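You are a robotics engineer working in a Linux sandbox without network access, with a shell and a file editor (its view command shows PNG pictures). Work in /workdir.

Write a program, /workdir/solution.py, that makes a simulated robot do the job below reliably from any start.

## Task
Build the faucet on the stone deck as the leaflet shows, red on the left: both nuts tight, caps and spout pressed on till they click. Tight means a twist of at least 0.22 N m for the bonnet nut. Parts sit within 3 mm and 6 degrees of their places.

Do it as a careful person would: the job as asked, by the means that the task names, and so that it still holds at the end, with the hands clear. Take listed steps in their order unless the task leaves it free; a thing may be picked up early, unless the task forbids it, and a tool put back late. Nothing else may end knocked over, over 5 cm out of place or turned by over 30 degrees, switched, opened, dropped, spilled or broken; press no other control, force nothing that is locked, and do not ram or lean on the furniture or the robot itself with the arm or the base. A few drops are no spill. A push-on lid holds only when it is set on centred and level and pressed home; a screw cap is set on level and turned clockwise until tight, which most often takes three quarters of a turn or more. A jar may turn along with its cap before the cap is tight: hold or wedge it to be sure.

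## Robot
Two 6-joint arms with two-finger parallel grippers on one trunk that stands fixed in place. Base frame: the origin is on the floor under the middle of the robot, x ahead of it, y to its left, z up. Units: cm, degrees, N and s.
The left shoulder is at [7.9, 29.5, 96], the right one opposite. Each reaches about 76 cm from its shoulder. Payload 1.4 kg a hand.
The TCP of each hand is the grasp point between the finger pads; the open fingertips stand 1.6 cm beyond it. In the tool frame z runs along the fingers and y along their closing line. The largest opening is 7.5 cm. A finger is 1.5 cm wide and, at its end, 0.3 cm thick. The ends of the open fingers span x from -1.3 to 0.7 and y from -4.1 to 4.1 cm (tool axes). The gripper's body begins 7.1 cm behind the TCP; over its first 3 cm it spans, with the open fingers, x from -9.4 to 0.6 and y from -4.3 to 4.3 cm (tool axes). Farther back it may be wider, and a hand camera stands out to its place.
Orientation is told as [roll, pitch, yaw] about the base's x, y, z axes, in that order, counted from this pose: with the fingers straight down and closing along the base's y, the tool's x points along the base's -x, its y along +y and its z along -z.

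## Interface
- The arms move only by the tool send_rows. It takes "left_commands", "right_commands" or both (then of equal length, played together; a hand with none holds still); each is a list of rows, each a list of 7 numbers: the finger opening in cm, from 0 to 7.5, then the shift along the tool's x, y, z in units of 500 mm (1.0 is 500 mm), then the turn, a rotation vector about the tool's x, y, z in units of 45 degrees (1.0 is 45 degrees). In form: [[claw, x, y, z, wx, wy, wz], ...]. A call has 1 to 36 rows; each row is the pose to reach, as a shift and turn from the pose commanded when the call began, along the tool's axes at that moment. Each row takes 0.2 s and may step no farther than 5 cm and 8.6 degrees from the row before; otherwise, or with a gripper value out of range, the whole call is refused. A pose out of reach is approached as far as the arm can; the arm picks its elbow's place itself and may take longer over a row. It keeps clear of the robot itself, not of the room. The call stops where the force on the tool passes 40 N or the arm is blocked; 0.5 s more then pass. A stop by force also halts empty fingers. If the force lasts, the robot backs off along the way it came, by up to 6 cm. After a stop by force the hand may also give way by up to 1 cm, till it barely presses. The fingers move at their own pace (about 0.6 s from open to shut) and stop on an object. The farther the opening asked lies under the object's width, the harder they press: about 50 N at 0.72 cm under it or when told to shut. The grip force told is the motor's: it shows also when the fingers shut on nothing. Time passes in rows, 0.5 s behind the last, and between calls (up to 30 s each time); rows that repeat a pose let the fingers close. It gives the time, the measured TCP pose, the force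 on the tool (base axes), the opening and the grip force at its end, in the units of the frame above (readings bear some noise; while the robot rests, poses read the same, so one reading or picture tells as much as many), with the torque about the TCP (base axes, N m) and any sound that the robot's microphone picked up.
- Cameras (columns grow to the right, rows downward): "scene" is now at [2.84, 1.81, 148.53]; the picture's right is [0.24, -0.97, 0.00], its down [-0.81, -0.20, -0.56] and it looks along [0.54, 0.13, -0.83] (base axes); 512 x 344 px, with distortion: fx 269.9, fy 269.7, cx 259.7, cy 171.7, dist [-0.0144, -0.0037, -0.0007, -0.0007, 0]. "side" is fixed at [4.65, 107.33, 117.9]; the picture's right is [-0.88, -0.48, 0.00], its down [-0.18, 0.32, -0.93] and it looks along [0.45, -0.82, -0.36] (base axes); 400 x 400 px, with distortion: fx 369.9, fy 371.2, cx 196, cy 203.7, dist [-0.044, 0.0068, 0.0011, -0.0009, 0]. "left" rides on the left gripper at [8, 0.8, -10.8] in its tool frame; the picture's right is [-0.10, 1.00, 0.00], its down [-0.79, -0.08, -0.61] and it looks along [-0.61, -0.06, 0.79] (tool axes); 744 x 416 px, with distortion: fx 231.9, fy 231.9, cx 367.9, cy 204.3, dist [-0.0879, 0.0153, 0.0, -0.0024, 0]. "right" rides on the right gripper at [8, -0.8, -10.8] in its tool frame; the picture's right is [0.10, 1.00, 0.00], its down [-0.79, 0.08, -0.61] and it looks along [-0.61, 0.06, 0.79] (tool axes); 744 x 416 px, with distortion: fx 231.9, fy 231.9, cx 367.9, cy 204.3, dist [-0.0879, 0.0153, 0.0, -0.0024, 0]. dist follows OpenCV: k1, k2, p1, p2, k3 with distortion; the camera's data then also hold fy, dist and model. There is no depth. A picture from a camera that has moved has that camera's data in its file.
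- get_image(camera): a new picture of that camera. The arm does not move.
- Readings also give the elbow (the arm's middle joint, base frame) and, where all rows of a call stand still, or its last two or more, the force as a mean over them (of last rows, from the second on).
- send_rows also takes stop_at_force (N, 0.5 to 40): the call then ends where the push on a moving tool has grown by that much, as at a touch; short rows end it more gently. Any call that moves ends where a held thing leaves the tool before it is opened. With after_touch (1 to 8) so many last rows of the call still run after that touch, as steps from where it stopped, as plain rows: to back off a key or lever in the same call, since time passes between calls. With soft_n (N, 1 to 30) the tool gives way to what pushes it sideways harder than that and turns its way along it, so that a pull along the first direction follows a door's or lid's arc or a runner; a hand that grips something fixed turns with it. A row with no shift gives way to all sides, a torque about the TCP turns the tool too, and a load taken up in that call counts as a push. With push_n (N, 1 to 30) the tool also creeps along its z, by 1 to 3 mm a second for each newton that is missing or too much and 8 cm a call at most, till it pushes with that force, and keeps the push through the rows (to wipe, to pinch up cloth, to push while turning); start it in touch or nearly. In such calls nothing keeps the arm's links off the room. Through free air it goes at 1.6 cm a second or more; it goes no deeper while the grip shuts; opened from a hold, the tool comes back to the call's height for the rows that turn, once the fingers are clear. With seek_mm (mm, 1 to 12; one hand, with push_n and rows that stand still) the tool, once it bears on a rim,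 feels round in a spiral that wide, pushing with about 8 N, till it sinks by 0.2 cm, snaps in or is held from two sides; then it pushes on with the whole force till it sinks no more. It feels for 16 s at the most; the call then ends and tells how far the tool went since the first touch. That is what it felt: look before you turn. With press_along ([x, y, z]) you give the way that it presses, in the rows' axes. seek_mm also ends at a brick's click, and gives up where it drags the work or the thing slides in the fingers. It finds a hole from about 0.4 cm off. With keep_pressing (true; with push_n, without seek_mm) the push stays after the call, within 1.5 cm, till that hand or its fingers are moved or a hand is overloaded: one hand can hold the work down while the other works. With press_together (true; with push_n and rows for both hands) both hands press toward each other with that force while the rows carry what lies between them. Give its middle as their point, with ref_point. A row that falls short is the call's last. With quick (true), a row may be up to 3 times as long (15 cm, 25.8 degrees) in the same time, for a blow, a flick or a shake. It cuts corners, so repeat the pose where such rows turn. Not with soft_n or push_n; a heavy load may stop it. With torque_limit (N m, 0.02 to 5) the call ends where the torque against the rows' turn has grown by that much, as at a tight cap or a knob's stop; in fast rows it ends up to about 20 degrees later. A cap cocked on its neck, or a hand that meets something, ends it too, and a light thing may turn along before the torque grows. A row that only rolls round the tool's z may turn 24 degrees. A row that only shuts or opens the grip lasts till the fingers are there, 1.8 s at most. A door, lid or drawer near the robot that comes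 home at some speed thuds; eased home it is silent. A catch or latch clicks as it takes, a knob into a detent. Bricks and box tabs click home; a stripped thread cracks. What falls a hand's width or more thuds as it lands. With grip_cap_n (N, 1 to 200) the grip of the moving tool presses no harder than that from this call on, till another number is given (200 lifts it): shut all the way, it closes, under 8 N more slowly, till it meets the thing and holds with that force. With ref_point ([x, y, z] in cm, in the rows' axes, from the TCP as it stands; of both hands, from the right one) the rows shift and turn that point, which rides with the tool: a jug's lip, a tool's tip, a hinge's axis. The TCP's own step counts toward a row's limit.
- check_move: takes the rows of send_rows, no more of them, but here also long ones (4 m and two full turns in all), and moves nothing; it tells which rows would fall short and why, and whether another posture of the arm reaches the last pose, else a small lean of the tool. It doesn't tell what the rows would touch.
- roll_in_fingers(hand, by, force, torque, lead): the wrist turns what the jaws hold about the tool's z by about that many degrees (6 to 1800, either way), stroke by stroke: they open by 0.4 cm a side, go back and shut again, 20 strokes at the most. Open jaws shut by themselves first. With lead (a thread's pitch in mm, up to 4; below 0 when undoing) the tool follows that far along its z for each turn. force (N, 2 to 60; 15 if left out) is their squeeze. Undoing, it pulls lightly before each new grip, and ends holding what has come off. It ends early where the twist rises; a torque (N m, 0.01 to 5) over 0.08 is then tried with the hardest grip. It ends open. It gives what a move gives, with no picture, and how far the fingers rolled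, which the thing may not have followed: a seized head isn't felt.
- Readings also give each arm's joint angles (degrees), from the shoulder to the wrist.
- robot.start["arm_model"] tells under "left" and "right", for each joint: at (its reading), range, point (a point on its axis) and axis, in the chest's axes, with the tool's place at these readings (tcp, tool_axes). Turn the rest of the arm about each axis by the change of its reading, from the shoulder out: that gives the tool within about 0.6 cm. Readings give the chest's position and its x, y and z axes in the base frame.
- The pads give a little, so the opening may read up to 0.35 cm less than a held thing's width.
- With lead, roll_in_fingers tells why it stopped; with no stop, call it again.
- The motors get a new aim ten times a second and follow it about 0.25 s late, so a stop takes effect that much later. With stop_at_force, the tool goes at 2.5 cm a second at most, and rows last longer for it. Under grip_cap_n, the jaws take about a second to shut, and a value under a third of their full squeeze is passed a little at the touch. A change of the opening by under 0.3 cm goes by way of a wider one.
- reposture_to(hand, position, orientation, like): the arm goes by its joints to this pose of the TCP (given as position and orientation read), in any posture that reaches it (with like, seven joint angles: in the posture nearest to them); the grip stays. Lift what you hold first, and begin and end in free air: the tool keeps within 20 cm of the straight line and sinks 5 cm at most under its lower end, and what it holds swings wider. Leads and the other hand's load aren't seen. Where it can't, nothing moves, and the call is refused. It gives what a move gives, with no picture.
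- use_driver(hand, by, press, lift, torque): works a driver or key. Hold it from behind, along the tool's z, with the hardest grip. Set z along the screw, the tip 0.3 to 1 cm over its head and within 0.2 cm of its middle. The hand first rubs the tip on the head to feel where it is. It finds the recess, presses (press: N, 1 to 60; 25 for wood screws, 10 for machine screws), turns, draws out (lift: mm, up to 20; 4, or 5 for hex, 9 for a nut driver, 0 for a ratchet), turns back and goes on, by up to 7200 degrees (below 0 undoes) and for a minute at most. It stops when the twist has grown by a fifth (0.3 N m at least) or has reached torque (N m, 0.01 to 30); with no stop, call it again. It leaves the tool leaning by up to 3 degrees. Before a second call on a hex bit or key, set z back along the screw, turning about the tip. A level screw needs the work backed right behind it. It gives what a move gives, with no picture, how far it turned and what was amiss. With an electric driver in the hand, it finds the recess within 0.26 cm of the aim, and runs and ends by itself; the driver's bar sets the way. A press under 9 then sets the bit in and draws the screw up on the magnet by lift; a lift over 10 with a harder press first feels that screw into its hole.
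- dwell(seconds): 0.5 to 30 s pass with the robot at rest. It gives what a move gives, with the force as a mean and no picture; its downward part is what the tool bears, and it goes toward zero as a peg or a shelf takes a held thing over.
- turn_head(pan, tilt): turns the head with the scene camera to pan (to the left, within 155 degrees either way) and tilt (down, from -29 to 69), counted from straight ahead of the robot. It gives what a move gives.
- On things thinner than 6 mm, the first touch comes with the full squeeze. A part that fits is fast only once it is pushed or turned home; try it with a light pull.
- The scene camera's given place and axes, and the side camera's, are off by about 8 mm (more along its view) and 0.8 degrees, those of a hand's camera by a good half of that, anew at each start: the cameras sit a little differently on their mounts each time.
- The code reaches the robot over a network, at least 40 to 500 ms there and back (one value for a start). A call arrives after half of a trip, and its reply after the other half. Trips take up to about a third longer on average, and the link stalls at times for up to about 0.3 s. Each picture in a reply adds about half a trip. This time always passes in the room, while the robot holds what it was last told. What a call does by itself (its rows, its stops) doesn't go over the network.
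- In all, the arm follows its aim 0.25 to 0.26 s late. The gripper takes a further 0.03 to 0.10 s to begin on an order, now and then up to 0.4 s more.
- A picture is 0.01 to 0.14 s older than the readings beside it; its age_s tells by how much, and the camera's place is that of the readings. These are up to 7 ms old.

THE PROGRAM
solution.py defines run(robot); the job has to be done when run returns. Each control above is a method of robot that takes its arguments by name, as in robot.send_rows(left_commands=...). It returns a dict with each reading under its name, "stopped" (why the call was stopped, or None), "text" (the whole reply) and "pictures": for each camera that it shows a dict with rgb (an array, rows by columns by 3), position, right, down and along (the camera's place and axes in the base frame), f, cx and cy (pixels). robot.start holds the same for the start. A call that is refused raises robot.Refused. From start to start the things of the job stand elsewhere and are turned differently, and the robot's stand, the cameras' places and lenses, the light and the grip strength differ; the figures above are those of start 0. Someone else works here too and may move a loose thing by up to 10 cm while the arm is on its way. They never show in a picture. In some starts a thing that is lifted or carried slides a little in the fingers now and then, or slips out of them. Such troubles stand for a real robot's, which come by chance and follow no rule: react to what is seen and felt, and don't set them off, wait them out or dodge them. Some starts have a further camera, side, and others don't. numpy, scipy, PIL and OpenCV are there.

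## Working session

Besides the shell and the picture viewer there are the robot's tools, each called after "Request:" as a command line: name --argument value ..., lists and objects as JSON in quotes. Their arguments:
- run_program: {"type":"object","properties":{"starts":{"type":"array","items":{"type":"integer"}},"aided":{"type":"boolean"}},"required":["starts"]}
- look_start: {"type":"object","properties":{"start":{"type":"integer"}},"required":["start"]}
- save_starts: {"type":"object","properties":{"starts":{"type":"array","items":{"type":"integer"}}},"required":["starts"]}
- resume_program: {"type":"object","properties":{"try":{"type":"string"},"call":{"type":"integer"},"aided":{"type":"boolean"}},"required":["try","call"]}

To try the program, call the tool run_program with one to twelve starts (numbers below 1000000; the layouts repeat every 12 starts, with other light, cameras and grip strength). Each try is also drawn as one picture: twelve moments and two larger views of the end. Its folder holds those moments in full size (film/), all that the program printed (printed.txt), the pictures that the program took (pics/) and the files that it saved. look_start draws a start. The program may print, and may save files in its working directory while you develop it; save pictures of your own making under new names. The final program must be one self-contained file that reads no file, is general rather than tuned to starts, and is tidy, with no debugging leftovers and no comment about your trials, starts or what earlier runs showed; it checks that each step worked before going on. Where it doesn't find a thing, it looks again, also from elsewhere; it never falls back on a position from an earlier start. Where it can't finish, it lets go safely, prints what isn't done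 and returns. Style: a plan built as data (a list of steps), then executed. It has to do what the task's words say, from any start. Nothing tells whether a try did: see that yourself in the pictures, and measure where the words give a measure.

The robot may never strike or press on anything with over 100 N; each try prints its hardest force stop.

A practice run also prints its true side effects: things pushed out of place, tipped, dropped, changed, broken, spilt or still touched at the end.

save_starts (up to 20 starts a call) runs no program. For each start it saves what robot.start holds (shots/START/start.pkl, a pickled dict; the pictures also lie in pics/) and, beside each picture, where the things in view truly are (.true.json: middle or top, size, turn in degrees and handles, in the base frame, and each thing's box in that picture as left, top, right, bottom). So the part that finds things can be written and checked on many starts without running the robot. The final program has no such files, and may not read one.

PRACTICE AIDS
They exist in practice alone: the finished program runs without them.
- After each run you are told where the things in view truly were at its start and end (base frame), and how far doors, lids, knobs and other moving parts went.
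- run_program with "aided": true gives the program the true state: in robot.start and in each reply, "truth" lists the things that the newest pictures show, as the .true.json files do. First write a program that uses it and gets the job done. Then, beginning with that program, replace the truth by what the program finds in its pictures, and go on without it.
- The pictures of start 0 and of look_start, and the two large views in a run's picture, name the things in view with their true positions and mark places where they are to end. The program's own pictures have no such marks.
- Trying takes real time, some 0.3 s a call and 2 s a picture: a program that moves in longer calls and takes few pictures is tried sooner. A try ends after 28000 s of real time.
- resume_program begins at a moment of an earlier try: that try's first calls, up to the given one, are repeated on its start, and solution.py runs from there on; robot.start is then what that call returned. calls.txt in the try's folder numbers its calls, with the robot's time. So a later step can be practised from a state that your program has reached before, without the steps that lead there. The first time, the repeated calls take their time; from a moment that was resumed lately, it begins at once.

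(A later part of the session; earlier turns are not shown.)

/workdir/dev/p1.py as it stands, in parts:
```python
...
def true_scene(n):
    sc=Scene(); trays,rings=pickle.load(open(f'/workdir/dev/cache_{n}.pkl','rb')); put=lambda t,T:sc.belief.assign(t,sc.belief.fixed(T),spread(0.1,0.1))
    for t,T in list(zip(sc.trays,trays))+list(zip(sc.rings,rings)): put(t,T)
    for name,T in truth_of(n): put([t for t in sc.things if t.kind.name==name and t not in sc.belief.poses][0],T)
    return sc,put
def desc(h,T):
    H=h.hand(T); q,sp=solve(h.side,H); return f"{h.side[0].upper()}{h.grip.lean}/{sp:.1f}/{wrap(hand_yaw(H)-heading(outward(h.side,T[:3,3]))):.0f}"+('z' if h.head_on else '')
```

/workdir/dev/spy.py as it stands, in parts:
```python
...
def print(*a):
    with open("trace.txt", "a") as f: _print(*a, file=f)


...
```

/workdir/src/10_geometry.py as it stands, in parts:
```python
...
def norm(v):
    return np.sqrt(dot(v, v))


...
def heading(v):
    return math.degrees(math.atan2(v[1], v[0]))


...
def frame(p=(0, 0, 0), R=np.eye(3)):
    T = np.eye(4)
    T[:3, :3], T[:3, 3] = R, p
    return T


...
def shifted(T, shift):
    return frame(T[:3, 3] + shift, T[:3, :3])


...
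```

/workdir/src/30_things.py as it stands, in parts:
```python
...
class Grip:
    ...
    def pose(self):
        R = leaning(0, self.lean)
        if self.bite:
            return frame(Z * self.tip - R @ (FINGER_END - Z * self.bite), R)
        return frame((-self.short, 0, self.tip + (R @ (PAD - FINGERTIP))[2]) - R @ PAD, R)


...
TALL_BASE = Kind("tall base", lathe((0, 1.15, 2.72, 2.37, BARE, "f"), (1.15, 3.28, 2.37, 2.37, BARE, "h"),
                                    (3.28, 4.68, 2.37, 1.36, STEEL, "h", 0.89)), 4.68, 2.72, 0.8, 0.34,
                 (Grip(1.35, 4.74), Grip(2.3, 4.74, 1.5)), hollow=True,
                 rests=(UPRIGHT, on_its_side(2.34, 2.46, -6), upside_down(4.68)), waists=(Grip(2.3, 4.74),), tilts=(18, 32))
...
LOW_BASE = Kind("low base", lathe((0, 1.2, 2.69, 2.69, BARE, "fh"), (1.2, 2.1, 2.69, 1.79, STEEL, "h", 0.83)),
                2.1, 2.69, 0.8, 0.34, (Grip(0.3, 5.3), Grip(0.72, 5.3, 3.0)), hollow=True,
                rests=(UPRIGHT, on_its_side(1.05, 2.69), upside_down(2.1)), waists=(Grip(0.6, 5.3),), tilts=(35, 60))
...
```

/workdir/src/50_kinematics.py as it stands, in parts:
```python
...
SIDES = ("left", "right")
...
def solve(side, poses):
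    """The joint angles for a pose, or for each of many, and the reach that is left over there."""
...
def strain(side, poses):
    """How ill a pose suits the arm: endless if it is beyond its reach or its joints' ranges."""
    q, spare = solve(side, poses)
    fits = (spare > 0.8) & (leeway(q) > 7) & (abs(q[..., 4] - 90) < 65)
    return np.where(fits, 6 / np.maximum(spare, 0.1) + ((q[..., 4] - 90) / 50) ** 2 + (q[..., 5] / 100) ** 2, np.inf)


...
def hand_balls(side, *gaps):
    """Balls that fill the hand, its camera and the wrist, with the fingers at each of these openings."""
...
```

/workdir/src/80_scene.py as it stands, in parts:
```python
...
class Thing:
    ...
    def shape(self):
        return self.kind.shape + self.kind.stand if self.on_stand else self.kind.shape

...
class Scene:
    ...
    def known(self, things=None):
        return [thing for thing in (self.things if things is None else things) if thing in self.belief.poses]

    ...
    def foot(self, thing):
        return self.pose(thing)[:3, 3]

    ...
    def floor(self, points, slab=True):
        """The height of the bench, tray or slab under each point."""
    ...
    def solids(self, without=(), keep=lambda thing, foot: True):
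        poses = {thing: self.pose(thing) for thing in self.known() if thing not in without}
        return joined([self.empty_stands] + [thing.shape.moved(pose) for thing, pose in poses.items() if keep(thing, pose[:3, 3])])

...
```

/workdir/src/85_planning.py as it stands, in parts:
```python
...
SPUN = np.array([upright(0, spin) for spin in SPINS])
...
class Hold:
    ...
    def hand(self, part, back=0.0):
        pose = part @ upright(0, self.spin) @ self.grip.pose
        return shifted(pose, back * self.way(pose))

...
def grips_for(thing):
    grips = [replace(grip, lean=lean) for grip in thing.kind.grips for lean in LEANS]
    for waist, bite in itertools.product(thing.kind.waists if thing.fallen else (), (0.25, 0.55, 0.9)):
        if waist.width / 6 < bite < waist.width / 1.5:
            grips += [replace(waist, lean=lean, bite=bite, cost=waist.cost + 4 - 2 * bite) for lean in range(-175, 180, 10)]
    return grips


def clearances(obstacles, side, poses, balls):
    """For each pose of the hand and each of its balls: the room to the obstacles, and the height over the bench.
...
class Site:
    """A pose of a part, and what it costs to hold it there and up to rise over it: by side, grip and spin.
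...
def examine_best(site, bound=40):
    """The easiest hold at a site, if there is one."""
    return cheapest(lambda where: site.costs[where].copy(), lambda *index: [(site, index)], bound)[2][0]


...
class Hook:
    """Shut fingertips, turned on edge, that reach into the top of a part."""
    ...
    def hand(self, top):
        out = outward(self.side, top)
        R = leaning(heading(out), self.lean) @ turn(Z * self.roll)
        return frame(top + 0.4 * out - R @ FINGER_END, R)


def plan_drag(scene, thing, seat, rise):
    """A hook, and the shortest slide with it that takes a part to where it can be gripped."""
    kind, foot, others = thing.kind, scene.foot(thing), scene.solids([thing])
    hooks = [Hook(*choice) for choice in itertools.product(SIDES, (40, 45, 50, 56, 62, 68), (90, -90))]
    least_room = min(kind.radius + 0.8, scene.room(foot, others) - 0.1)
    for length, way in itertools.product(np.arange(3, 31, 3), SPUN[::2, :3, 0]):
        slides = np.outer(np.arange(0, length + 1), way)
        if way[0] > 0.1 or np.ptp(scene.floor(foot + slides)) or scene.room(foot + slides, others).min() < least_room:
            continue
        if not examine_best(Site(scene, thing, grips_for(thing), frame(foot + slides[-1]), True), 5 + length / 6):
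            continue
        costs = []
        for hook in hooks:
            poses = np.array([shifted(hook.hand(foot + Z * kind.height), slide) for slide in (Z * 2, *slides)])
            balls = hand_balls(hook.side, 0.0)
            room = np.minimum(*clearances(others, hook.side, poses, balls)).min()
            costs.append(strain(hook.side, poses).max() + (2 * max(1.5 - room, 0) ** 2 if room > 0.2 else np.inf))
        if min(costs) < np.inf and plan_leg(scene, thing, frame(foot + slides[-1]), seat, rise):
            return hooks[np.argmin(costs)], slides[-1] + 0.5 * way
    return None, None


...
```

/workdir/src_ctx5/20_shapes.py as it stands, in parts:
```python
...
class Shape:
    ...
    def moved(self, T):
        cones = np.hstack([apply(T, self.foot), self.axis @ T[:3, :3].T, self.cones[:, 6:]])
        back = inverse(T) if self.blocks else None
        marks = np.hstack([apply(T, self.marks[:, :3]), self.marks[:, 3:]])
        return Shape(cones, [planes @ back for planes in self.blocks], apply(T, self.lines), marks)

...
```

```bash
cd /workdir && cat dev/h3.py dev/m1.py dev/p1.py; cat src/30_things.py
```

```text
from p1 import *
sc,put=true_scene(11); th=[t for t in sc.parts if t.kind is LOW_BASE][0]; foot=sc.foot(th); others=sc.solids([th]); kind=th.kind
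print(foot,sc.floor(foot),'room',sc.room(foot,others),[(sc.foot(t)[:2].round(1),round(heading(sc.pose(t)[:3,0]))) for t in sc.known([sc.deck]+sc.trays)])
print([(t.kind.name,sc.foot(t)[:2].round(1)) for t in sc.known() if norm(sc.foot(t)-foot)<22])
for way in SPUN[::2,:3,0]:
    if way[0]>0.3: continue
    L=0
    while L<30 and not np.ptp(sc.floor(foot+np.outer(np.arange(L+2),way))) and sc.room(foot+np.outer(np.arange(L+2),way),others).min()>=min(kind.radius+0.8,sc.room(foot,others)-0.1): L+=1
    s=Site(sc,th,grips_for(th),frame(foot+L*way),True); h=examine_best(s)
    print(round(heading(way)),L,s.costs.min().round(1),h and desc(h,s.pose))
for lean in (50,56,62,68,74):
  for roll in (90,-90):
    hk=Hook('left',lean,roll); P=np.array([hk.hand(foot+Z*(kind.height+u)) for u in (2,0)]); r,h=clearances(others,'left',P,hand_balls('left',0.0)); print(lean,roll,solve('left',P)[1],strain('left',P),r.min().round(1),h.min().round(1))
from p1 import *
class Mock:
    class Refused(Exception): pass
    def __init__(s,n):
        s.start=pickle.load(open(f'/workdir/shots/{n}/start.pkl','rb')); s.r=dict(s.start); s.t=0; s.calls=0; s.pics=0; s.turned=0; s.minspare=9; s.room=(9,)
    def send_rows(s,left_commands=None,right_commands=None,**o):
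        side='left' if left_commands else 'right'; rows=left_commands or right_commands; arm=s.w.arms[side]; prev=np.eye(4); s.calls+=1
        assert 1<=len(rows)<=36
        for r in rows:
            T=frame(np.array(r[1:4])*50,turn(np.array(r[4:])*45)); st=step_between(prev,T,prev[:3,3]); prev=T
            assert norm(st[:3])<=5 and norm(st[3:])<=8.6,st
            q,sp=solve(side,arm.aim@T); s.minspare=min(s.minspare,sp)
            assert ((q>JOINT_RANGE[:,0])&(q<JOINT_RANGE[:,1])).all(),q
        P=arm.aim@T; text=''; stopped=None; th=s.w.held(arm)
        if 'push_n' in o and s.w.holds and not (th and s.w.leg.stop):
            if th: P=shifted(P,Z*(SEATS[th.kind].height+th.kind.raised-s.w.on_deck(th)[0]))
            text='heard: snap'*(o['push_n']>8.5 and (not th or bool(SEATS[th.kind].click_forces)) and s.clicky)
        s.r[side+'_ft_torque']=[0,0,0]
        if 'torque_limit' in o:
            s.turned+=1
            if s.turned%9==0 and o['torque_limit']<0.2: s.r[side+'_ft_torque']=[0,0,0.7]
        s.r[side+'_position']=P[:3,3]; s.r[side+'_orientation']=Rotation.from_matrix(P[:3,:3]@FINGERS_DOWN).as_euler('xyz',degrees=True)
        s.r[side+'_finger_gap']=rows[-1][0] or (s.w.holds[arm].grip.width-0.1 if arm in s.w.holds else 0); s.t+=0.2*len(rows)+0.8
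        return dict(s.r,text=text,stopped=stopped,time=s.t)
    def reposture_to(s,**k): s.t+=1; s.calls+=1; return dict(s.r,text='')
def look(self,arm,*things):
    self.robot.pics+=1
Worker.look=look; Worker.study=lambda *a:None; Scene.calibrate=lambda *a:None
def forget(self,thing): self.last_seen[thing]=self.foot(thing); self.kept=self.pose(thing); thing.holder=None; del self.belief.poses[thing]
Scene.forget=forget
def search(self,thing,post): self.scene.belief.assign(thing,self.scene.belief.fixed(self.scene.kept),spread(.1,.1))
Fitter.search=search
LOG=[]
def wrapm(cls,name,f):
    old=getattr(cls,name); setattr(cls,name,lambda self,*a:(LOG.append(f(self,*a)),old(self,*a))[1])
ab=lambda t:''.join(w[0] for w in t.kind.name.split())
wrapm(Worker,'drag',lambda w,t,h,s:f'{ab(t)} drag {h.side[0]}{h.lean}/{h.roll} {s[:2].round()}')
wrapm(Worker,'set_down',lambda w,a,h,p,r:f'{ab(w.held(a))} relay({w.leg.cost:.0f})')
wrapm(Fitter,'swing',lambda *a:'') if 0 else 0
def mock(n):
    rb=Mock(n); f=Fitter(rb); rb.w=f; sc,put=true_scene(n); t0=time.process_time()
    for a,b in zip(sc.things,f.scene.things):
        if sc.known([a]): f.scene.belief.assign(b,f.scene.belief.fixed(sc.pose(a)),spread(0.1,0.1))
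    for pan,los in ROUNDS:
        for side in SIDES:
            for b,r,l in los[side]: f.travel(f.employ(side),within_reach(side,polar(side,b,r,98,l)))
    for step in PLAN[1:]+[("stand_clear",)]:
        rb.clicky=len(step)>1 and bool(SEATS[step[1]].click_forces)
        if not carry_out(f,step):
            th=f.part(*step[1:]); f.mount(th,step[2],0,0); f.holds.clear()
    print(n,f'calls {rb.calls} pics {rb.pics} t {rb.t:.0f} cpu {time.process_time()-t0:.0f} minspare {rb.minspare:.2f}','; '.join(LOG),flush=True); LOG.clear(); return f
if __name__=='__main__':
    for n in map(int,sys.argv[1:]): mock(n)
from e1 import *
def true_scene(n):
    sc=Scene(); trays,rings=pickle.load(open(f'/workdir/dev/cache_{n}.pkl','rb')); put=lambda t,T:sc.belief.assign(t,sc.belief.fixed(T),spread(0.1,0.1))
    for t,T in list(zip(sc.trays,trays))+list(zip(sc.rings,rings)): put(t,T)
    for name,T in truth_of(n): put([t for t in sc.things if t.kind.name==name and t not in sc.belief.poses][0],T)
    return sc,put
def desc(h,T):
    H=h.hand(T); q,sp=solve(h.side,H); return f"{h.side[0].upper()}{h.grip.lean}/{sp:.1f}/{wrap(hand_yaw(H)-heading(outward(h.side,T[:3,3]))):.0f}"+('z' if h.head_on else '')


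# ----------------------------------------------------------------------------------------------
# The things of the job. Each stands on its own origin with its axis along z.
# The deck's x runs to its back, its y to its left as seen from the front.
# ----------------------------------------------------------------------------------------------

BENCH_Z = 74.0
SLAB_HALF, SLAB_TOP = np.array([6.45, 15.95]), 6.6
POSTS = {"hot": (-1.0, 10.2), "cold": (-1.0, -10.2), "shank": (-1.0, 0.0), "guide": (3.8, 0.0)}
TRAY_HALF, TRAY_FLOOR, TRAY_RIM = np.array([16.0, 11.85]), 0.4, 1.0


def on_post(post, height):
    return frame((*POSTS[post], SLAB_TOP + height))


def deck():
    valve = lathe((0, 2.1, 1.4, 1.4, BRASS, "fh", 1.0))
    return (box((*-SLAB_HALF, SLAB_TOP - 1.9), (*SLAB_HALF, SLAB_TOP - 0.05), shown=True) + painted(SLAB_HALF, SLAB_TOP, WHITE)
            + box((-6, 11.5, 0), (6, 15.5, 4.6)) + box((-6, -15.5, 0), (6, -11.5, 4.6))
            + valve.moved(on_post("hot", 0)) + valve.moved(on_post("cold", 0))
            + lathe((0, 5.55, 0.8, 0.8, BRASS, "f"), (5.55, 5.8, 0.8, 0.55, BARE, "h")).moved(on_post("shank", 0))
            + lathe((0, 3.1, 0.83, 0.83, BARE, "fh")).moved(on_post("guide", 0)))


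def tray():
    """Only its rim: the floor counts as a part of the bench."""
    rims = []
    for yaw, (ahead, aside) in zip((0, 90, 180, 270), [TRAY_HALF, TRAY_HALF[::-1]] * 2):
        corners = list(itertools.product((ahead - 0.35, ahead), (0.5 - aside, aside - 0.5), (0, TRAY_RIM)))
        rims.append(block(apply(upright((0, 0, 0), yaw), corners), [(4, 6), (5, 7)]))
    return joined(rims) + painted(TRAY_HALF, TRAY_FLOOR, SKY)


def cartridge(colour):
    return lathe((0, 0.45, 0.98, 0.98, BARE, "f"), (0.45, 2.14, 0.98, 0.98, BARE, "f"), (2.14, 2.38, 1.31, 1.31, BARE, "fh"),
                 (2.38, 4.8, 0.8, 0.8, colour, "fh"), (4.8, 7.72, 0.43, 0.43, BRASS, "h"))


def index_cap(colour):
    return lathe((0, 0.85, 1.095, 1.095, BARE, "f"), (0.85, 1.2, 1.095, 1.095, BARE, "f"), (1.2, 1.46, 1.095, 0.89, colour, "h"))


def cross_handle():
    arm = lathe((1.0, 2.9, 0.49, 0.49, BARE, ""), (2.9, 3.23, 0.68, 0.68, BARE, "f"), (3.23, 3.36, 0.68, 0.57, BARE, "h"))
    arm = arm.moved(frame(Z * 1.35, turn(Y * 90))) + Shape(marks=[(x, 0, 2.18 if x < 1 else 1.85, WHITE) for x in (0.8, 1.8, 2.5)])
    return lathe((0, 2.17, 1.16, 1.16, STEEL, "fh", 0.44)) + joined([arm.moved(upright(0, yaw)) for yaw in (0, 90, 180, 270)])


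SPOUT_ARC = 4.17
AT_OUTLET = frame((-2 * SPOUT_ARC, 0, 0))


def spout():
    arc = [(SPOUT_ARC * (math.cos(a) - 1), 0, 8.77 + SPOUT_ARC * math.sin(a)) for a in np.linspace(0, np.pi, 11)]
    return (lathe((0, 3.9, 1.41, 1.41, BARE, "fh")) + tube([(0, 0, 3.9)] + arc, 1.06)
            + lathe((7.3, 8.9, 1.12, 1.12, BARE, "fh")).moved(AT_OUTLET))


@dataclass(frozen=True)
class Grip:
    """The fingers close across a part's axis, leaning from it."""
    tip: float  # how high over its foot their tips go
    width: float
    cost: float = 0.0  # how much less sure this is than the part's best grip
    spins: tuple = ()  # the only ways that the hand may be turned about the part's axis
    short: float = 0.0  # how far short of that axis the pads close
    lean: float = 0.0
    bite: float = 0.0  # for a fallen part: how far the tips pass its axis, which they do at the height tip

    @property
    def opening(self):
        return min(self.width + 1.8, FULLY_OPEN)

    @cached_property
    def pose(self):
        R = leaning(0, self.lean)
        if self.bite:
            return frame(Z * self.tip - R @ (FINGER_END - Z * self.bite), R)
        return frame((-self.short, 0, self.tip + (R @ (PAD - FINGERTIP))[2]) - R @ PAD, R)


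UPRIGHT = np.eye(4)


def upside_down(height):
    return frame(Z * height, turn(X * 180))


def on_its_side(middle, radius, slope=0.0, spin=0.0):
    return frame(Z * radius, turn(Y * (90 - slope))) @ upright(-Z * middle, spin)


@dataclass(frozen=True, eq=False)
class Kind:
    name: str
    shape: Shape
    height: float
    radius: float
    plain: float  # how well its shape matches a clear picture of it, with all its paints
    faint: float  # the least match that tells it from the background, with its fast paints alone
    grips: tuple = ()
    period: float = 0.0  # the turn that leaves it looking the same, or 0 if it is round
    stand: Shape = Shape()  # what it rests on or in till it is first taken
    raised: float = 0.0  # how high that stand holds it
    squeeze: float = 200.0  # the hardest grip that it takes, in N
    hollow: bool = False  # whether a fingertip finds a hold in its top
    rests: tuple = (UPRIGHT,)  # its poses over a floor that it has fallen on
    waists: tuple = ()  # where it can be gripped then
    tilts: tuple = ()  # tilts from which it drops back on its foot

    @property
    def large(self):
        return self.radius > 5


SQUARELY = 0, 90, 180, 270
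DECK = Kind("deck", deck(), 12.4, 6.5, 0.75, 0.42, period=360)
TRAY = Kind("tray", tray(), TRAY_RIM, 11.0, 0.7, 0.35, period=180)
RING = Kind("empty holder", lathe((0, 1.0, 1.6, 1.6, DARK, "fh", 1.09)), 1.0, 1.6, 0.8, 0.45)
RED_CARTRIDGE = Kind("red cartridge", cartridge(RED), 7.72, 1.3, 0.58, 0.38, (Grip(2.8, 1.6), Grip(5.4, 0.86, 1.5)),
                     rests=(UPRIGHT, on_its_side(3.86, 1.55, 8.5), on_its_side(3.86, 1.06, -9.3)),
                     waists=(Grip(3.8, 1.6), Grip(6.3, 0.86, 1.0)))
BLUE_CARTRIDGE = replace(RED_CARTRIDGE, name="blue cartridge", shape=cartridge(BLUE))
NUT = Kind("bonnet nut", lathe((0, 1.78, 1.845, 1.845, BRASS, "fh", 0.89)), 1.78, 1.85, 0.8, 0.45,
           (Grip(0.45, 3.65), Grip(0.85, 3.65, 2.0)), hollow=True,
           rests=(UPRIGHT, on_its_side(0.89, 1.845)), waists=(Grip(0.89, 3.65),), tilts=(22, 42))
TALL_BASE = Kind("tall base", lathe((0, 1.15, 2.72, 2.37, BARE, "f"), (1.15, 3.28, 2.37, 2.37, BARE, "h"),
                                    (3.28, 4.68, 2.37, 1.36, STEEL, "h", 0.89)), 4.68, 2.72, 0.8, 0.34,
                 (Grip(1.35, 4.74), Grip(2.3, 4.74, 1.5)), hollow=True,
                 rests=(UPRIGHT, on_its_side(2.34, 2.46, -6), upside_down(4.68)), waists=(Grip(2.3, 4.74),), tilts=(18, 32))
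HANDLE = Kind("cross handle", cross_handle(), 2.17, 2.4, 0.5, 0.24, (Grip(0.45, 6.72, 0.0, SQUARELY),), period=90,
              rests=(UPRIGHT, upside_down(2.17)), waists=(Grip(1.35, 6.72, 0.0, SQUARELY),), tilts=(45, 65))
RED_CAP = Kind("red index cap", index_cap(RED), 1.46, 1.1, 0.75, 0.43, (Grip(0.35, 2.19), Grip(0.72, 2.19, 3.0)),
               rests=(UPRIGHT, on_its_side(0.73, 1.095), upside_down(1.46)), waists=(Grip(0.7, 2.19),), tilts=(20, 38))
BLUE_CAP = replace(RED_CAP, name="blue index cap", shape=index_cap(BLUE))
GASKET = Kind("gasket", lathe((0, 0.5, 2.75, 2.75, DARK, "fh", 0.835)), 0.5, 2.75, 0.8, 0.42,
              (Grip(-0.45, 5.45), Grip(0.02, 5.45, 5.0)),
              stand=lathe((-0.9, 0, 2.0, 2.0, BARE, "")), raised=0.9, squeeze=12.0)
LOW_BASE = Kind("low base", lathe((0, 1.2, 2.69, 2.69, BARE, "fh"), (1.2, 2.1, 2.69, 1.79, STEEL, "h", 0.83)),
                2.1, 2.69, 0.8, 0.34, (Grip(0.3, 5.3), Grip(0.72, 5.3, 3.0)), hollow=True,
                rests=(UPRIGHT, on_its_side(1.05, 2.69), upside_down(2.1)), waists=(Grip(0.6, 5.3),), tilts=(35, 60))
ROD = Kind("lift rod", lathe((0, 9.4, 0.3, 0.3, BARE, "h")), 9.4, 1.16, 0.8, 0.38, (Grip(4.5, 0.6), Grip(6.5, 0.6, 0.3)),
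           stand=lathe((0, 2.5, 1.16, 1.16, DARK, "fh")),
           rests=(on_its_side(4.7, 0.3),), waists=(Grip(5.6, 0.6), Grip(7.6, 0.6, 0.3)))
ROD_CAP = Kind("white rod cap", lathe((0, 1.04, 0.78, 0.78, BARE, "f"), (1.04, 1.98, 0.87, 0.87, WHITE, "f"),
                                      (1.98, 2.2, 0.87, 0.55, WHITE, "h")), 2.2, 0.87, 0.68, 0.23, (Grip(0.75, 1.7),),
               rests=(UPRIGHT, on_its_side(1.1, 0.87, 3)), waists=(Grip(1.4, 1.7),), tilts=(14, 25))
SPOUT = Kind("spout", spout(), 14.0, 1.41, 0.8, 0.35,
             (Grip(4.2, 2.12), Grip(8.8, 2.12, 0.5, (0,), 0.15), Grip(8.8, 2.12, 0.5, (180,), -0.15),
              Grip(10.6, 2.12, 2.0, (0,), 1.1), Grip(10.6, 2.12, 2.0, (180,), -1.1)), period=360,
             stand=lathe((0, 7.3, 1.0, 1.0, DARK, "f")).moved(AT_OUTLET),
             rests=(on_its_side(7, 1.3, -2, 90), on_its_side(7, 1.3, -2, -90)), waists=(Grip(5.8, 2.12), Grip(8.0, 2.12)))
PARTS = (RED_CARTRIDGE, BLUE_CARTRIDGE, NUT, NUT, TALL_BASE, TALL_BASE, HANDLE, HANDLE, RED_CAP, BLUE_CAP,
         GASKET, LOW_BASE, ROD, ROD_CAP, SPOUT)
```

```bash
cd /workdir && cat src/50_kinematics.py src/70_arm.py
```

```text
# ----------------------------------------------------------------------------------------------
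# The arms' build: six joints from the shoulder to the wrist.
# ----------------------------------------------------------------------------------------------

SIDES = ("left", "right")
MIRROR = {"left": -1.0, "right": 1.0}
SHOULDER = {"left": np.array([6.0, 30.0, 96.0]), "right": np.array([6.0, -30.0, 96.0])}
SHOULDER_ARM, UPPER_ARM, FOREARM, WRIST, ELBOW_KINK = 2.0, 26.4, 25.225, 7.4, 13.755
WRIST_IN_TOOL, LINK_RADIUS = np.array([-4.4, 0.0, -16.63]), 4.0
JOINT_RANGE = np.array([[-148, 173], [-88, 118], [ELBOW_KINK, 155], [-88, 88], [2, 178], [-118, 118]])
LEAST_SPARE = 0.55  # with less reach left over, the elbow may snap through
FINGERS_DOWN = np.diag([-1.0, 1.0, -1.0])
FINGERTIP, FINGER_END, PAD = np.array([(0.7, 0.0, 1.6), (0.1, 0.0, 1.6), (0.0, 0.0, 0.7)])
CAMERA_MOUNT = {side: upright((0, 0, 0), -5.6 * MIRROR[side]) @ frame((8.06, 0, -10.78), turn(Y * -37.73) @ turn(Z * 90))
                for side in SIDES}


def leaning(yaw, lean):
    """The tool's axes with the fingers closing level and leaning from straight down toward yaw."""
    return turn(Z * yaw) @ turn(Y * -lean) @ FINGERS_DOWN


def forward(side, q):
    """The tool's pose, and a point and the axis of each joint."""
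    mirror = MIRROR[side]
    swing, lift, elbow, pitch, splay, roll = np.radians(q)
    out = np.array([math.cos(mirror * swing), math.sin(mirror * swing), 0.0])
    across = np.array([-out[1], out[0], 0.0])
    slopes = lift + np.array([0, elbow - math.radians(ELBOW_KINK), elbow + pitch, elbow + pitch + math.pi / 2])
    upper, fore, wrist, under = np.outer(np.sin(slopes), out) + np.outer(np.cos(slopes), Z)
    points = np.cumsum([SHOULDER[side], SHOULDER_ARM * out, UPPER_ARM * upper, FOREARM * fore, WRIST * wrist, 0 * Z], axis=0)
    z = wrist * math.sin(splay) + across * mirror * math.cos(splay)
    x = under * math.cos(roll) + cross(z, under) * mirror * math.sin(roll)
    R = np.c_[x, cross(z, x), z]
    return frame(points[-1] - R @ WRIST_IN_TOOL, R), points, np.array([mirror * Z, across, across, across, mirror * under, mirror * z])


def solve(side, poses):
    """The joint angles for a pose, or for each of many, and the reach that is left over there."""
    mirror, x, z = MIRROR[side], poses[..., :3, 0], poses[..., :3, 2]
    centre = poses[..., :3, :3] @ WRIST_IN_TOOL + poses[..., :3, 3] - SHOULDER[side]
    out = unit(centre * (1, 1, 0))
    slope = np.arctan2(dot(z, out), z[..., 2]) % (2 * np.pi)
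    ahead, up = dot(centre, out) - SHOULDER_ARM - WRIST * np.sin(slope), centre[..., 2] - WRIST * np.cos(slope)
    span = np.hypot(ahead, up)
    bend = np.arccos(np.clip((span ** 2 - UPPER_ARM ** 2 - FOREARM ** 2) / (2 * UPPER_ARM * FOREARM), -1, 1))
    lift = np.arctan2(ahead, up) - np.arctan2(FOREARM * np.sin(bend), UPPER_ARM + FOREARM * np.cos(bend))
    elbow = bend + math.radians(ELBOW_KINK)
    under = out * np.cos(slope)[..., None] - Z * np.sin(slope)[..., None]
    q = (mirror * np.arctan2(out[..., 1], out[..., 0]), lift, elbow, slope - lift - elbow,
         np.arccos(np.clip(mirror * cross(out, z)[..., 2], -1, 1)), mirror * np.arctan2(dot(cross(under, x), z), dot(under, x)))
    return np.degrees(np.stack(q, axis=-1)), UPPER_ARM + FOREARM - span


def leeway(q):
    """How far the joints are from the ends of their ranges."""
    return np.minimum(q - JOINT_RANGE[:, 0], JOINT_RANGE[:, 1] - q).min(-1)


def links(side, poses):
    """For each of these poses of the hand: points along the arm, from the wrist to halfway up the forearm."""
    _, lift, elbow, pitch, _, _ = np.radians(solve(side, poses)[0]).T[..., None]
    centre = poses[:, :3, :3] @ WRIST_IN_TOOL + poses[:, :3, 3]
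    wrist, fore = (outward(side, centre) * np.sin(slope) + Z * np.cos(slope)
                   for slope in (lift + elbow + pitch, lift + elbow - math.radians(ELBOW_KINK)))
    return np.stack([centre - WRIST / 2 * wrist] + [centre - WRIST * wrist - up * fore for up in (0, 4.5, 9, 13.5)], axis=1)


def strain(side, poses):
    """How ill a pose suits the arm: endless if it is beyond its reach or its joints' ranges."""
    q, spare = solve(side, poses)
    fits = (spare > 0.8) & (leeway(q) > 7) & (abs(q[..., 4] - 90) < 65)
    return np.where(fits, 6 / np.maximum(spare, 0.1) + ((q[..., 4] - 90) / 50) ** 2 + (q[..., 5] / 100) ** 2, np.inf)


def outward(side, point):
    return unit((point - SHOULDER[side]) * (1, 1, 0))


def within_reach(side, pose, spare=2.0):
    """The pose, drawn in toward the shoulder as far as it must be."""
    while norm((pose[:3, 3] - SHOULDER[side])[:2]) > 15:
        q, left_over = solve(side, pose)
        if left_over >= spare and q[3] < JOINT_RANGE[3, 1] - 3:
            break
        pose = shifted(pose, -0.3 * outward(side, pose[:3, 3]))
    return pose


def polar(side, bearing, radius, height, lean):
    return frame(SHOULDER[side] * (1, 1, 0) + turn(Z * bearing) @ (radius, 0, height), leaning(bearing, lean))


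def hand_yaw(pose):
    return heading(cross(pose[:3, 1], Z))


def gravity_load(points, axes):
    """Roughly the torque of the arm's own weight on each joint, as a share of the most it bears."""
    masses = np.array([(points[1] + points[2]) / 2, (points[2] + points[3]) / 2, points[3], points[4]])
    weights = np.array([1.0, 1.0, 0.5, 1.0]) * (np.arange(6)[:, None] <= np.array([1, 2, 3, 5]))
    torques = np.einsum("jm,jmi,ji->j", weights, cross(masses - points[:, None], -Z), axes)
    return torques / np.array([1, 120, 60, 10, 10, 10])


# A finger's sections in the tool frame: z, its back in x, its inner and outer face in y.
FINGER_SECTIONS = [(1.35, -0.48, 0.0, 0.24), (0.05, -1.62, 0.0, 0.47), (-1.05, -2.34, 0.0, 0.66),
                   (-4.65, -5.95, 0.31, 2.14), (-7.1, -8.8, 0.31, 2.6)]
HAND_CORNERS = np.array([(x, sign * y, z) for x, y, z in ((0.1, 0.5, 1.6), (-9.4, 4.3, -7.1), (10, 1.2, -11)) for sign in (1, -1)])
PALM = box((-9.4, -4.3, -10.1), (0.6, 4.3, -7.1))


@lru_cache(64)
def fingers(gap):
    corners = np.array([[(0.66, outer, z), (back, inner, z), (0.66, inner, z), (back, (inner + outer) / 2, z)]
                        for z, back, inner, outer in FINGER_SECTIONS]).reshape(-1, 3)
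    end = np.r_[corners[:12], [(x, y, 1.6) for x in (-0.2, 0.35) for y in (0, 0.2)]]
    parts = (end, [(0, 2), (0, 4), (1, 5), (4, 8), (5, 9)]), (corners[8:16], [(0, 4), (1, 5)]), (corners[12:], [])
    return joined([block((points + (0, gap / 2, 0)) * (1, side, 1), lines) for side in (1, -1) for points, lines in parts])


def chain(a, b):
    """Balls (x, y, z, radius) from a to b, close enough to stand for a rod."""
    a, b = np.array(a, float), np.array(b, float)
    return np.linspace(a, b, math.ceil(norm(b[:3] - a[:3]) / max(0.45, (a[3] + b[3]) / 2)) + 1)


@lru_cache(64)
def hand_balls(side, *gaps):
    """Balls that fill the hand, its camera and the wrist, with the fingers at each of these openings."""
    rods = []
    for z, back, inner, outer in FINGER_SECTIONS:
        r = (outer - inner) / 2
        rods.append([(0.66 - r, inner + r, z, r), (back / 2, inner + 0.8 * r, z, 0.8 * r), (back + r / 2, inner + r / 2, z, r / 2)])
    finger = np.vstack([chain(*ends) for near, far in zip(rods, rods[1:]) for ends in zip(near, far)]
                       + [chain((-0.15, 0.1, 1.5, 0.1), (0.3, 0.1, 1.5, 0.1))])
    balls = [(finger + (0, gap / 2, 0, 0)) * (1, sign, 1, 1) for gap in gaps for sign in (1, -1)]
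    balls += [chain((x, -2.8, -8.6, 1.9), (x, 2.8, -8.6, 1.9)) for x in np.linspace(-7.9, -0.9, 4)]
    cube = apply(CAMERA_MOUNT[side], list(itertools.product((-1.0, 0, 1.0), (-1.0, 1.0), (-2.3, -0.3))))
    return np.vstack(balls + [np.c_[cube, np.full(len(cube), 0.45)], chain((0, 0, -11.6, 1.0), (8.8, 0, -11.6, 1.0)),
                              chain((-4.4, 0, -11, 3.5), (-4.4, 0, -19, LINK_RADIUS))])


# ----------------------------------------------------------------------------------------------
# An arm. Poses handed to it are true poses: it takes out what is known of its own errors.
# ----------------------------------------------------------------------------------------------

SLACK = 0.1  # what a move adds to a joint's error
FULLY_OPEN = 7.5
EASING = np.array([0.1, 0.3, 0.55, 0.8])  # the first and last rows' shares of the full speed: the links are springy


class Mishap(Exception):
    """Something went wrong that another try may mend."""


class Arm:
    UNKNOWNS = ("offset", "flex", "slack", "mount")

    def __init__(self, robot, belief, side):
        self.robot, self.belief, self.side = robot, belief, side
        self.q, self.sounds = np.zeros(6), []
        self.take(robot.start)
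        self.aim, self.aim_lost, self.claw = self.read, False, min(self.gap, FULLY_OPEN)
        belief.fade((side, "offset"), 0.0, 1.3)
        belief.fade((side, "flex"), 0.0, 0.8)
        belief.assign((side, "mount"), belief.fixed(CAMERA_MOUNT[side]), spread(0.42, 0.33))

    def take(self, reply):
        side = self.side
        axes = Rotation.from_euler("xyz", reply[side + "_orientation"], degrees=True).as_matrix() @ FINGERS_DOWN
        self.moved_to(frame(reply[side + "_position"], axes))
        self.gap, self.angles = reply[side + "_finger_gap"], reply[side + "_joint angles"]
        self.force, self.torque = np.array(reply[side + "_ft_force"]), np.array(reply[side + "_ft_torque"])
        self.listen(reply)

    def listen(self, reply):
        """Note the sounds of things that click on or off, with the time and the place of the hand."""
        for heard in re.findall("heard:(.*)", reply.get("text", "")):
            self.sounds += [(reply["time"], self.read[:3, 3], word) for word in re.findall("snap|pop", heard)]

    def moved_to(self, read):
        before, self.read, self.q = self.q, read, solve(self.side, read)[0]
        self.belief.fade((self.side, "slack"), math.exp(-norm(self.q - before) / 15), SLACK)

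    def errors(self, q):
        """How the joints' errors at this posture follow from the unknowns."""
        offset, flex, slack = (self.belief.pick((self.side, name)) for name in self.UNKNOWNS[:3])
        return offset + gravity_load(*forward(self.side, q)[1:])[:, None] * flex + slack

    def hand(self, q=None):
        q = self.q if q is None else q
        errors = self.errors(q)
        pose, points, axes = forward(self.side, q + errors @ self.belief.mean)
        return Estimate(pose, np.c_[np.radians(cross(points, axes)), axes].T @ errors)

    def joints_for(self, pose):
        q, spare = solve(self.side, pose)
        if spare < min(LEAST_SPARE, solve(self.side, self.hand().pose)[1] - 0.05):
            raise Mishap(f"the {self.side} arm would be stretched too far")
        return q - self.errors(q) @ self.belief.mean

    def play(self, aims, **options):
        """Send poses, as the motors count them, as rows. Tells why they were cut short, if they were."""
        for first in range(0, len(aims), 36):
            batch = aims[first:first + 36]
            steps = [inverse(self.aim) @ aim for aim in batch]
            rows = [[float(v) for v in (self.claw, *step[:3, 3] / 50, *turn_of(step[:3, :3]) / 45)] for step in steps]
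            reply = self.robot.send_rows(**{self.side + "_commands": rows}, **options)
            self.take(reply)
            self.aim = batch[-1]
            if "push_n" in options:
                self.aim, self.aim_lost = frame(self.read[:3, 3], self.aim[:3, :3]), True
            short = step_between(self.aim, self.read, self.aim[:3, 3])
            if reply["stopped"] or norm(short[:3]) > 2.0 or norm(short[3:]) > 8:
                self.aim, self.aim_lost = self.read, True
                return reply["stopped"] or f"the {self.side} hand fell short"
        return None

    def find_aim(self):
        """Rows count from the commanded pose. Where a stop or a push has left that unknown, set it anew."""
        if self.aim_lost:
            self.aim, self.aim_lost = self.read, False
            angles = Rotation.from_matrix(self.read[:3, :3] @ FINGERS_DOWN).as_euler("xyz", degrees=True)
            with contextlib.suppress(self.robot.Refused):
                self.take(self.robot.reposture_to(hand=self.side, position=self.read[:3, 3].tolist(),
                                                  orientation=angles.tolist(), like=self.angles))

    def follow(self, postures, pace=4.5, **options):
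        """Pass through joint postures, easing off and in, at up to pace cm a row. A stretched arm needs time to settle."""
        postures = np.array([solve(self.side, self.aim)[0], *postures])
        aims = [forward(self.side, q)[0] for q in postures]
        steps = np.array([step_between(a, b, a[:3, 3]) for a, b in zip(aims, aims[1:])])
        bends = abs(np.diff(postures[:, :3], axis=0)).max(1)
        marks = np.r_[0, np.cumsum(np.max([norm(steps[:, :3]) / pace, norm(steps[:, 3:]) / 8, bends / pace / 1.3], axis=0) + 1e-6)]
        for count in itertools.count(1):
            speeds = np.append(EASING, 1)[np.minimum(np.minimum(np.arange(count), np.arange(count)[::-1]), len(EASING))]
            if speeds.sum() >= marks[-1]:
                break
        passed = np.cumsum(speeds) / speeds.sum() * marks[-1]
        rows = np.transpose([np.interp(passed, marks, angles) for angles in postures.T])
        settling = int(min(marks[-1], 12 / max(solve(self.side, aims[-1])[1], 2)))
        return self.play([forward(self.side, q)[0] for q in rows] + aims[-1:] * settling, **options)

    def glide(self, goal, pace=2.5, **options):
        """Move in a straight line."""
        return self.follow([self.joints_for(pose) for pose in line(self.hand().pose, goal)], pace, **options)

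    def nudge(self, shift, spin=(0, 0, 0), pivot=None, rows=1, rest=0, **options):
        """Move on from the present aim, so that the joints' trailing is kept as it is."""
        hand = self.hand().pose
        moved = [nudged(hand, np.r_[shift, spin] * min(k / rows, 1), hand[:3, 3] if pivot is None else pivot)
                 for k in range(1, rows + rest + 1)]
        q_aim = solve(self.side, self.aim)[0] - self.joints_for(hand)
        return self.play([forward(self.side, q_aim + self.joints_for(pose))[0] for pose in moved], **options)

    def grip(self, claw, rows=1, **options):
        self.claw = claw
        return self.play([self.aim] * rows, **options)

    def press(self, force, rows, way=-Z, **options):
        return self.play([self.aim] * rows, push_n=force, press_along=(way @ self.hand().pose[:3, :3]).tolist(), **options)

    def look(self):
        """A picture from the hand. Its camera's place is the newest reading of the hand's."""
        reply = self.robot.get_image(camera=self.side)
        self.listen(reply)
        view = View(reply["pictures"][self.side])
        self.moved_to(view.pose @ inverse(CAMERA_MOUNT[self.side]))
        return view
```

```bash
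cd /workdir/dev && timeout 500 python3 h3.py
```

```text
[77.1  51.8  74.05] 74.0 room 5.88328254182791 [(array([56.9, 15.3]), -3), (array([55.2, 48.1]), 0), (array([ 54.9, -16. ]), 0)]
[('bonnet nut', array([61.8, 40.6])), ('gasket', array([65. , 53.5])), ('low base', array([77.1, 51.8]))]
75 30 inf None
90 30 inf None
105 9 inf None
120 4 inf None
135 3 inf None
150 2 inf None
165 2 inf None
180 2 inf None
-165 2 inf None
-150 2 inf None
-135 3 inf None
-120 4 inf None
-105 9 inf None
-90 30 inf None
-75 30 inf None
50 90 [-1.7  -1.79] [inf inf] 2.7 2.0
50 -90 [-1.7  -1.79] [inf inf] 2.7 2.0
56 90 [-0.19 -0.36] [inf inf] 2.3 2.0
56 -90 [-0.19 -0.36] [inf inf] 1.9 2.0
62 90 [0.98 0.71] [6.92  inf] 1.6 2.0
62 -90 [0.98 0.71] [6.92  inf] 0.8 2.0
68 90 [1.76 1.39] [4.2  5.11] 0.5 1.5
68 -90 [1.76 1.39] [4.2  5.11] -0.3 1.5
74 90 [2.13 1.66] [3.61 4.42] -0.6 0.4
74 -90 [2.13 1.66] [3.61 4.42] -1.4 0.4
```

```bash
cd /workdir && python3 - <<'E'
import re
p='src/85_planning.py'; s=open(p).read()
s=s.replace("(40, 45, 50, 56, 62, 68)","(40, 45, 50, 56, 61, 65, 68)").replace("np.arange(3, 31, 3), SPUN[::2, :3, 0]","np.arange(3, 31, 3), SPUN[:, :3, 0]")
open(p,'w').write(s)
E
cd dev && (timeout 550 python3 m1.py 11 0 1 2 3 > /tmp/m_a.txt 2>&1 & timeout 550 python3 m1.py 10 4 5 6 7 8 9 > /tmp/m_b.txt 2>&1; wait); cat /tmp/m_a.txt /tmp/m_b.txt
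```

```text
fit low base shank: the low base is out of reach
fit low base shank: the low base is out of reach
fit low base shank: the low base is out of reach
fit low base shank: the low base is out of reach
fit low base shank: the low base is out of reach
fit low base shank: the low base is out of reach
fit low base shank: the low base is out of reach
11 calls 482 pics 109 t 1107 cpu 41 minspare 1.68 tb drag l40/-90 [ 0. 16.]
0 calls 487 pics 114 t 1066 cpu 12 minspare 2.02 
fit tall base cold: the tall base is out of reach
fit tall base cold: the tall base is out of reach
fit tall base cold: the tall base is out of reach
fit tall base cold: the tall base is out of reach
fit tall base cold: the tall base is out of reach
fit tall base cold: the tall base is out of reach
fit tall base cold: the tall base is out of reach
1 calls 508 pics 117 t 1113 cpu 48 minspare 2.01 wrc relay(8)
2 calls 492 pics 114 t 1091 cpu 14 minspare 2.03 
3 calls 488 pics 114 t 1079 cpu 13 minspare 2.08 
10 calls 505 pics 118 t 1105 cpu 15 minspare 2.00 wrc relay(6)
4 calls 494 pics 114 t 1121 cpu 13 minspare 1.90 
square spout shank: the left hand has no clear way
square spout shank: the left hand has no clear way
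square spout shank: the left hand has no clear way
square spout shank: the left hand has no clear way
square spout shank: the left hand has no clear way
square spout shank: the left hand has no clear way
square spout shank: the left hand has no clear way
5 calls 510 pics 120 t 1129 cpu 32 minspare 2.02 
6 calls 492 pics 114 t 1124 cpu 14 minspare 1.50 
7 calls 496 pics 114 t 1132 cpu 13 minspare 2.10 
8 calls 492 pics 114 t 1111 cpu 15 minspare 1.77 
9 calls 509 pics 118 t 1199 cpu 13 minspare 0.95 wrc relay(11)
```

```bash
cd /workdir/dev && cat > h3.py <<'E'
from p1 import *
def dbg(n,kind,pick):
    sc,put=true_scene(n); th=max([t for t in sc.parts if t.kind is kind],key=lambda t:sc.foot(t)[0]); foot=sc.foot(th); others=sc.solids([th])
    print(foot,sc.floor(foot),'room',sc.room(foot,others),[(sc.foot(t)[:2].round(1),round(heading(sc.pose(t)[:3,0]))) for t in sc.known([sc.deck]+sc.trays)])
    print([(t.kind.name,sc.foot(t)[:2].round(1)) for t in sc.known() if norm(sc.foot(t)-foot)<22])
    hooks = [Hook(*choice) for choice in itertools.product(SIDES, (40, 45, 50, 56, 61,65, 68), (90, -90))]
    least_room = min(kind.radius + 0.8, sc.room(foot, others) - 0.1); k=0
    for length, way in itertools.product(np.arange(3, 31, 3), SPUN[:, :3, 0]):
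        slides = np.outer(np.arange(0, length + 1), way)
        if way[0] > 0.1 or np.ptp(sc.floor(foot + slides)) or sc.room(foot + slides, others).min() < least_room: continue
        s=Site(sc, th, grips_for(th), frame(foot + slides[-1]), True); h=examine_best(s)
        if not h: continue
        res=[]
        for hook in hooks:
            poses = np.array([shifted(hook.hand(foot + Z * kind.height), slide) for slide in (Z * 2, *slides)])
            room = np.minimum(*clearances(others, hook.side, poses, hand_balls(hook.side, 0.0))).min(); st=strain(hook.side, poses).max()
            if np.isfinite(st): res.append(f'{hook.side[0]}{hook.lean}/{hook.roll}:{st:.1f},{room:.1f}')
        print(length,round(heading(way)),(foot+slides[-1])[:2].round(1),s.costs.min().round(1),desc(h,s.pose),*res); k+=1
        if k>8: break
dbg(11,LOW_BASE,0); dbg(1,TALL_BASE,0)
E
timeout 500 python3 h3.py
```

```text
[77.1  51.8  74.05] 74.0 room 5.88328254182791 [(array([56.9, 15.3]), -3), (array([55.2, 48.1]), 0), (array([ 54.9, -16. ]), 0)]
[('bonnet nut', array([61.8, 40.6])), ('gasket', array([65. , 53.5])), ('low base', array([77.1, 51.8]))]
15 -98 [75.1 36.9] 13.0 L52/0.9/2 l65/90:6.2,-1.7 l65/-90:6.2,-0.2 l68/90:5.1,-2.3 l68/-90:5.1,-0.7
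[76.   -6.3  73.95] 74.0 room 5.120904223836007 [(array([61.8, 14.6]), -1), (array([ 54.9, -16. ]), 0), (array([53.6, 50.7]), -1)]
[('empty holder', array([ 64.8, -10.1])), ('tall base', array([76. , -6.3])), ('spout', array([ 66.4, -22. ]))]
3 -120 [74.5 -8.9] 12.1 R60/1.1/-2 r61/90:5.3,-1.3 r61/-90:5.3,-1.3 r65/90:3.9,-1.8 r65/-90:3.9,-1.4 r68/90:3.4,-2.1 r68/-90:3.4,-1.3
3 -112 [74.9 -9.1] 14.0 R60/0.8/-2 r61/90:5.3,-1.5 r61/-90:5.3,-1.3 r65/90:3.9,-2.1 r65/-90:3.9,-1.4 r68/90:3.4,-2.3 r68/-90:3.4,-1.3
6 -105 [ 74.4 -12.1] 8.9 R56/0.9/0 r61/90:5.3,-4.1 r61/-90:5.3,-1.6 r65/90:3.9,-3.9 r65/-90:3.9,-1.4 r68/90:3.4,-4.1 r68/-90:3.4,-1.5
6 -98 [ 75.2 -12.2] 11.1 R60/1.3/1 r61/90:5.3,-3.8 r61/-90:5.3,-1.3 r65/90:3.9,-4.0 r65/-90:3.9,-1.4 r68/90:3.4,-4.5 r68/-90:3.4,-1.4
9 -98 [ 74.8 -15.2] 8.4 R56/1.2/-5 r61/90:5.3,-4.0 r61/-90:5.3,-1.6 r65/90:3.9,-4.0 r65/-90:3.9,-1.4 r68/90:3.4,-4.5 r68/-90:3.4,-1.4
9 -90 [ 76.  -15.3] 11.6 R60/1.2/-4 r61/90:5.3,-4.4 r61/-90:5.3,-1.4 r65/90:3.9,-4.4 r65/-90:3.9,-1.4 r68/90:3.4,-4.1 r68/-90:3.4,-1.5
21 -90 [ 76.  -27.3] 6.8 R56/1.5/5 r61/90:5.3,-4.4 r61/-90:5.3,-4.4 r65/90:3.9,-4.4 r65/-90:3.9,-4.2 r68/90:3.4,-4.1 r68/-90:3.4,-3.9
24 -90 [ 76.  -30.3] 5.9 R56/1.7/0 r61/90:5.3,-4.4 r61/-90:5.3,-4.4 r65/90:3.9,-4.4 r65/-90:3.9,-4.2 r68/90:3.4,-4.1 r68/-90:3.4,-3.9
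27 -90 [ 76.  -33.3] 6.1 R56/1.6/3 r61/90:5.3,-4.4 r61/-90:5.3,-4.4 r65/90:3.9,-4.4 r65/-90:3.9,-4.2 r68/90:3.4,-4.1 r68/-90:3.4,-3.9
```

```bash
cd /workdir/dev && cat > h4.py <<'E'
from p1 import *
def dbg(n,kind,side,slide):
    sc,put=true_scene(n); th=max([t for t in sc.parts if t.kind is kind],key=lambda t:sc.foot(t)[0]); foot=sc.foot(th)
    print([(t.kind.name,sc.foot(t)[:2].round(1),round(heading(sc.pose(t)[:3,0]))) for t in sc.known() if norm(sc.foot(t)-foot)<36])
    for lean,roll in itertools.product((56,61,65),(90,-90)):
        hook=Hook(side,lean,roll); balls=hand_balls(side,0.0)
        poses = np.array([shifted(hook.hand(foot + Z * kind.height), s) for s in np.outer(np.linspace(0,1,5),slide)])
        out=[]
        for t in sc.known():
            if t is th: continue
            r=clearances(t.shape.moved(sc.pose(t)),side,poses,balls)[0]
            if r.min()<0.5:
                i,j=np.unravel_index(r.argmin(),r.shape); out.append(f'{t.kind.name} {r.min(1).round(1)} ball{balls[j].round(1)}')
        print(lean,roll,solve(side,poses)[1].round(1),*out)
dbg(11,LOW_BASE,'left',(-2,-15,0)); dbg(1,TALL_BASE,'right',(-1.5,-3,0))
E
timeout 500 python3 h4.py; grep -n "def solids" -A14 ../src/80_scene.py
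```

```text
[('tray', array([55.2, 48.1]), 0), ('bonnet nut', array([61.8, 40.6]), -150), ('tall base', array([50.1, 50.8]), -128), ('red index cap', array([42.6, 43.7]), 53), ('gasket', array([65. , 53.5]), 0), ('low base', array([77.1, 51.8]), 84)]
56 90 [-0.4  0.8  1.8  2.5  3. ] deck [ 6.4  3.8  1.8 -0.5 -0.8] ball[ -4.4   0.  -11.    3.5]
56 -90 [-0.4  1.4  2.9  4.2  5.3]
61 90 [0.6 1.7 2.7 3.4 3.9] deck [ 5.3  3.5  0.7 -1.  -1.3] ball[ -4.4   0.  -11.    3.5]
61 -90 [0.6 2.3 3.8 5.1 6.1]
65 90 [1.1 2.3 3.2 3.9 4.4] deck [ 4.9  2.6  0.3 -1.6 -1.7] ball[ -4.4   0.  -11.    3.5]
65 -90 [1.1 2.8 4.3 5.6 6.7] deck [7.3 3.6 0.9 0.4 0.1] ball[  8.5   1.8 -13.2   0.4] bonnet nut [ 4.9  3.9  1.5  0.3 -0.2] ball[-7.9  2.8 -8.6  1.9] gasket [0.3 0.3 0.9 4.1 7.7] ball[-5.6  2.8 -8.6  1.9]
[('deck', array([61.8, 14.6]), -1), ('tray', array([ 54.9, -16. ]), 0), ('empty holder', array([ 64.8, -10.1]), 10), ('blue cartridge', array([47.7,  3.7]), 23), ('bonnet nut', array([ 52.6, -12.7]), 59), ('tall base', array([76. , -6.3]), -119), ('blue index cap', array([ 44.6, -21.9]), 125), ('lift rod', array([ 50.5, -22.5]), 0), ('spout', array([ 66.4, -22. ]), 0)]
56 90 [0.3 0.8 1.4 1.9 2.4] spout [ 1.7  1.   0.4 -0.2 -0.9] ball[ -4.4   0.  -16.3   3.8]
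56 -90 [0.3 0.9 1.6 2.2 2.8] deck [-0.4 -0.4  0.   0.8  1.2] ball[-7.9  2.8 -8.6  1.9] spout [ 2.7  2.   1.2  0.5 -0.2] ball[  8.7   0.1 -13.2   0.4]
61 90 [1.3 1.9 2.4 2.9 3.4] spout [ 0.9  0.2 -0.4 -1.  -1.6] ball[ -4.4   0.  -19.    4. ]
61 -90 [1.3 2.  2.6 3.2 3.8] deck [-1.3 -0.6  0.1  0.6  1.3] ball[-7.9  2.8 -8.6  1.9] spout [ 1.8  1.1  0.4 -0.3 -0.9] ball[  8.8   0.  -11.6   1. ]
65 90 [1.9 2.5 3.  3.5 4.1] spout [ 0.5 -0.2 -0.9 -1.6 -2.2] ball[ -4.4   0.  -19.    4. ]
65 -90 [1.9 2.6 3.2 3.8 4.4] deck [-1.4 -0.6 -0.1  0.7  1.3] ball[-7.9  2.8 -8.6  1.9] spout [ 1.3  0.5 -0.2 -0.6 -1.3] ball[  8.8   0.  -11.6   1. ]
110:    def solids(self, without=(), keep=lambda thing, foot: True):
111-        poses = {thing: self.pose(thing) for thing in self.known() if thing not in without}
112-        return joined([self.empty_stands] + [thing.shape.moved(pose) for thing, pose in poses.items() if keep(thing, pose[:3, 3])])
113-
114-    def camera(self, shot):
115-        """The shot's camera as now believed. The view is put there."""
116-        mount = self.belief.frame((shot.arm.side, "mount") if shot.arm else "head")
117-        camera = shot.arm.hand(shot.q) @ mount if shot.arm else mount
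118-        shot.view.pose = camera.pose
119-        return camera
120-
121-    def blind(self, shot):
122-        return (fingers(shot.gap) + PALM).moved(shot.arm.hand(shot.q).pose) if shot.arm else Shape()
123-
124-    def screens(self, shot, point, without):
```

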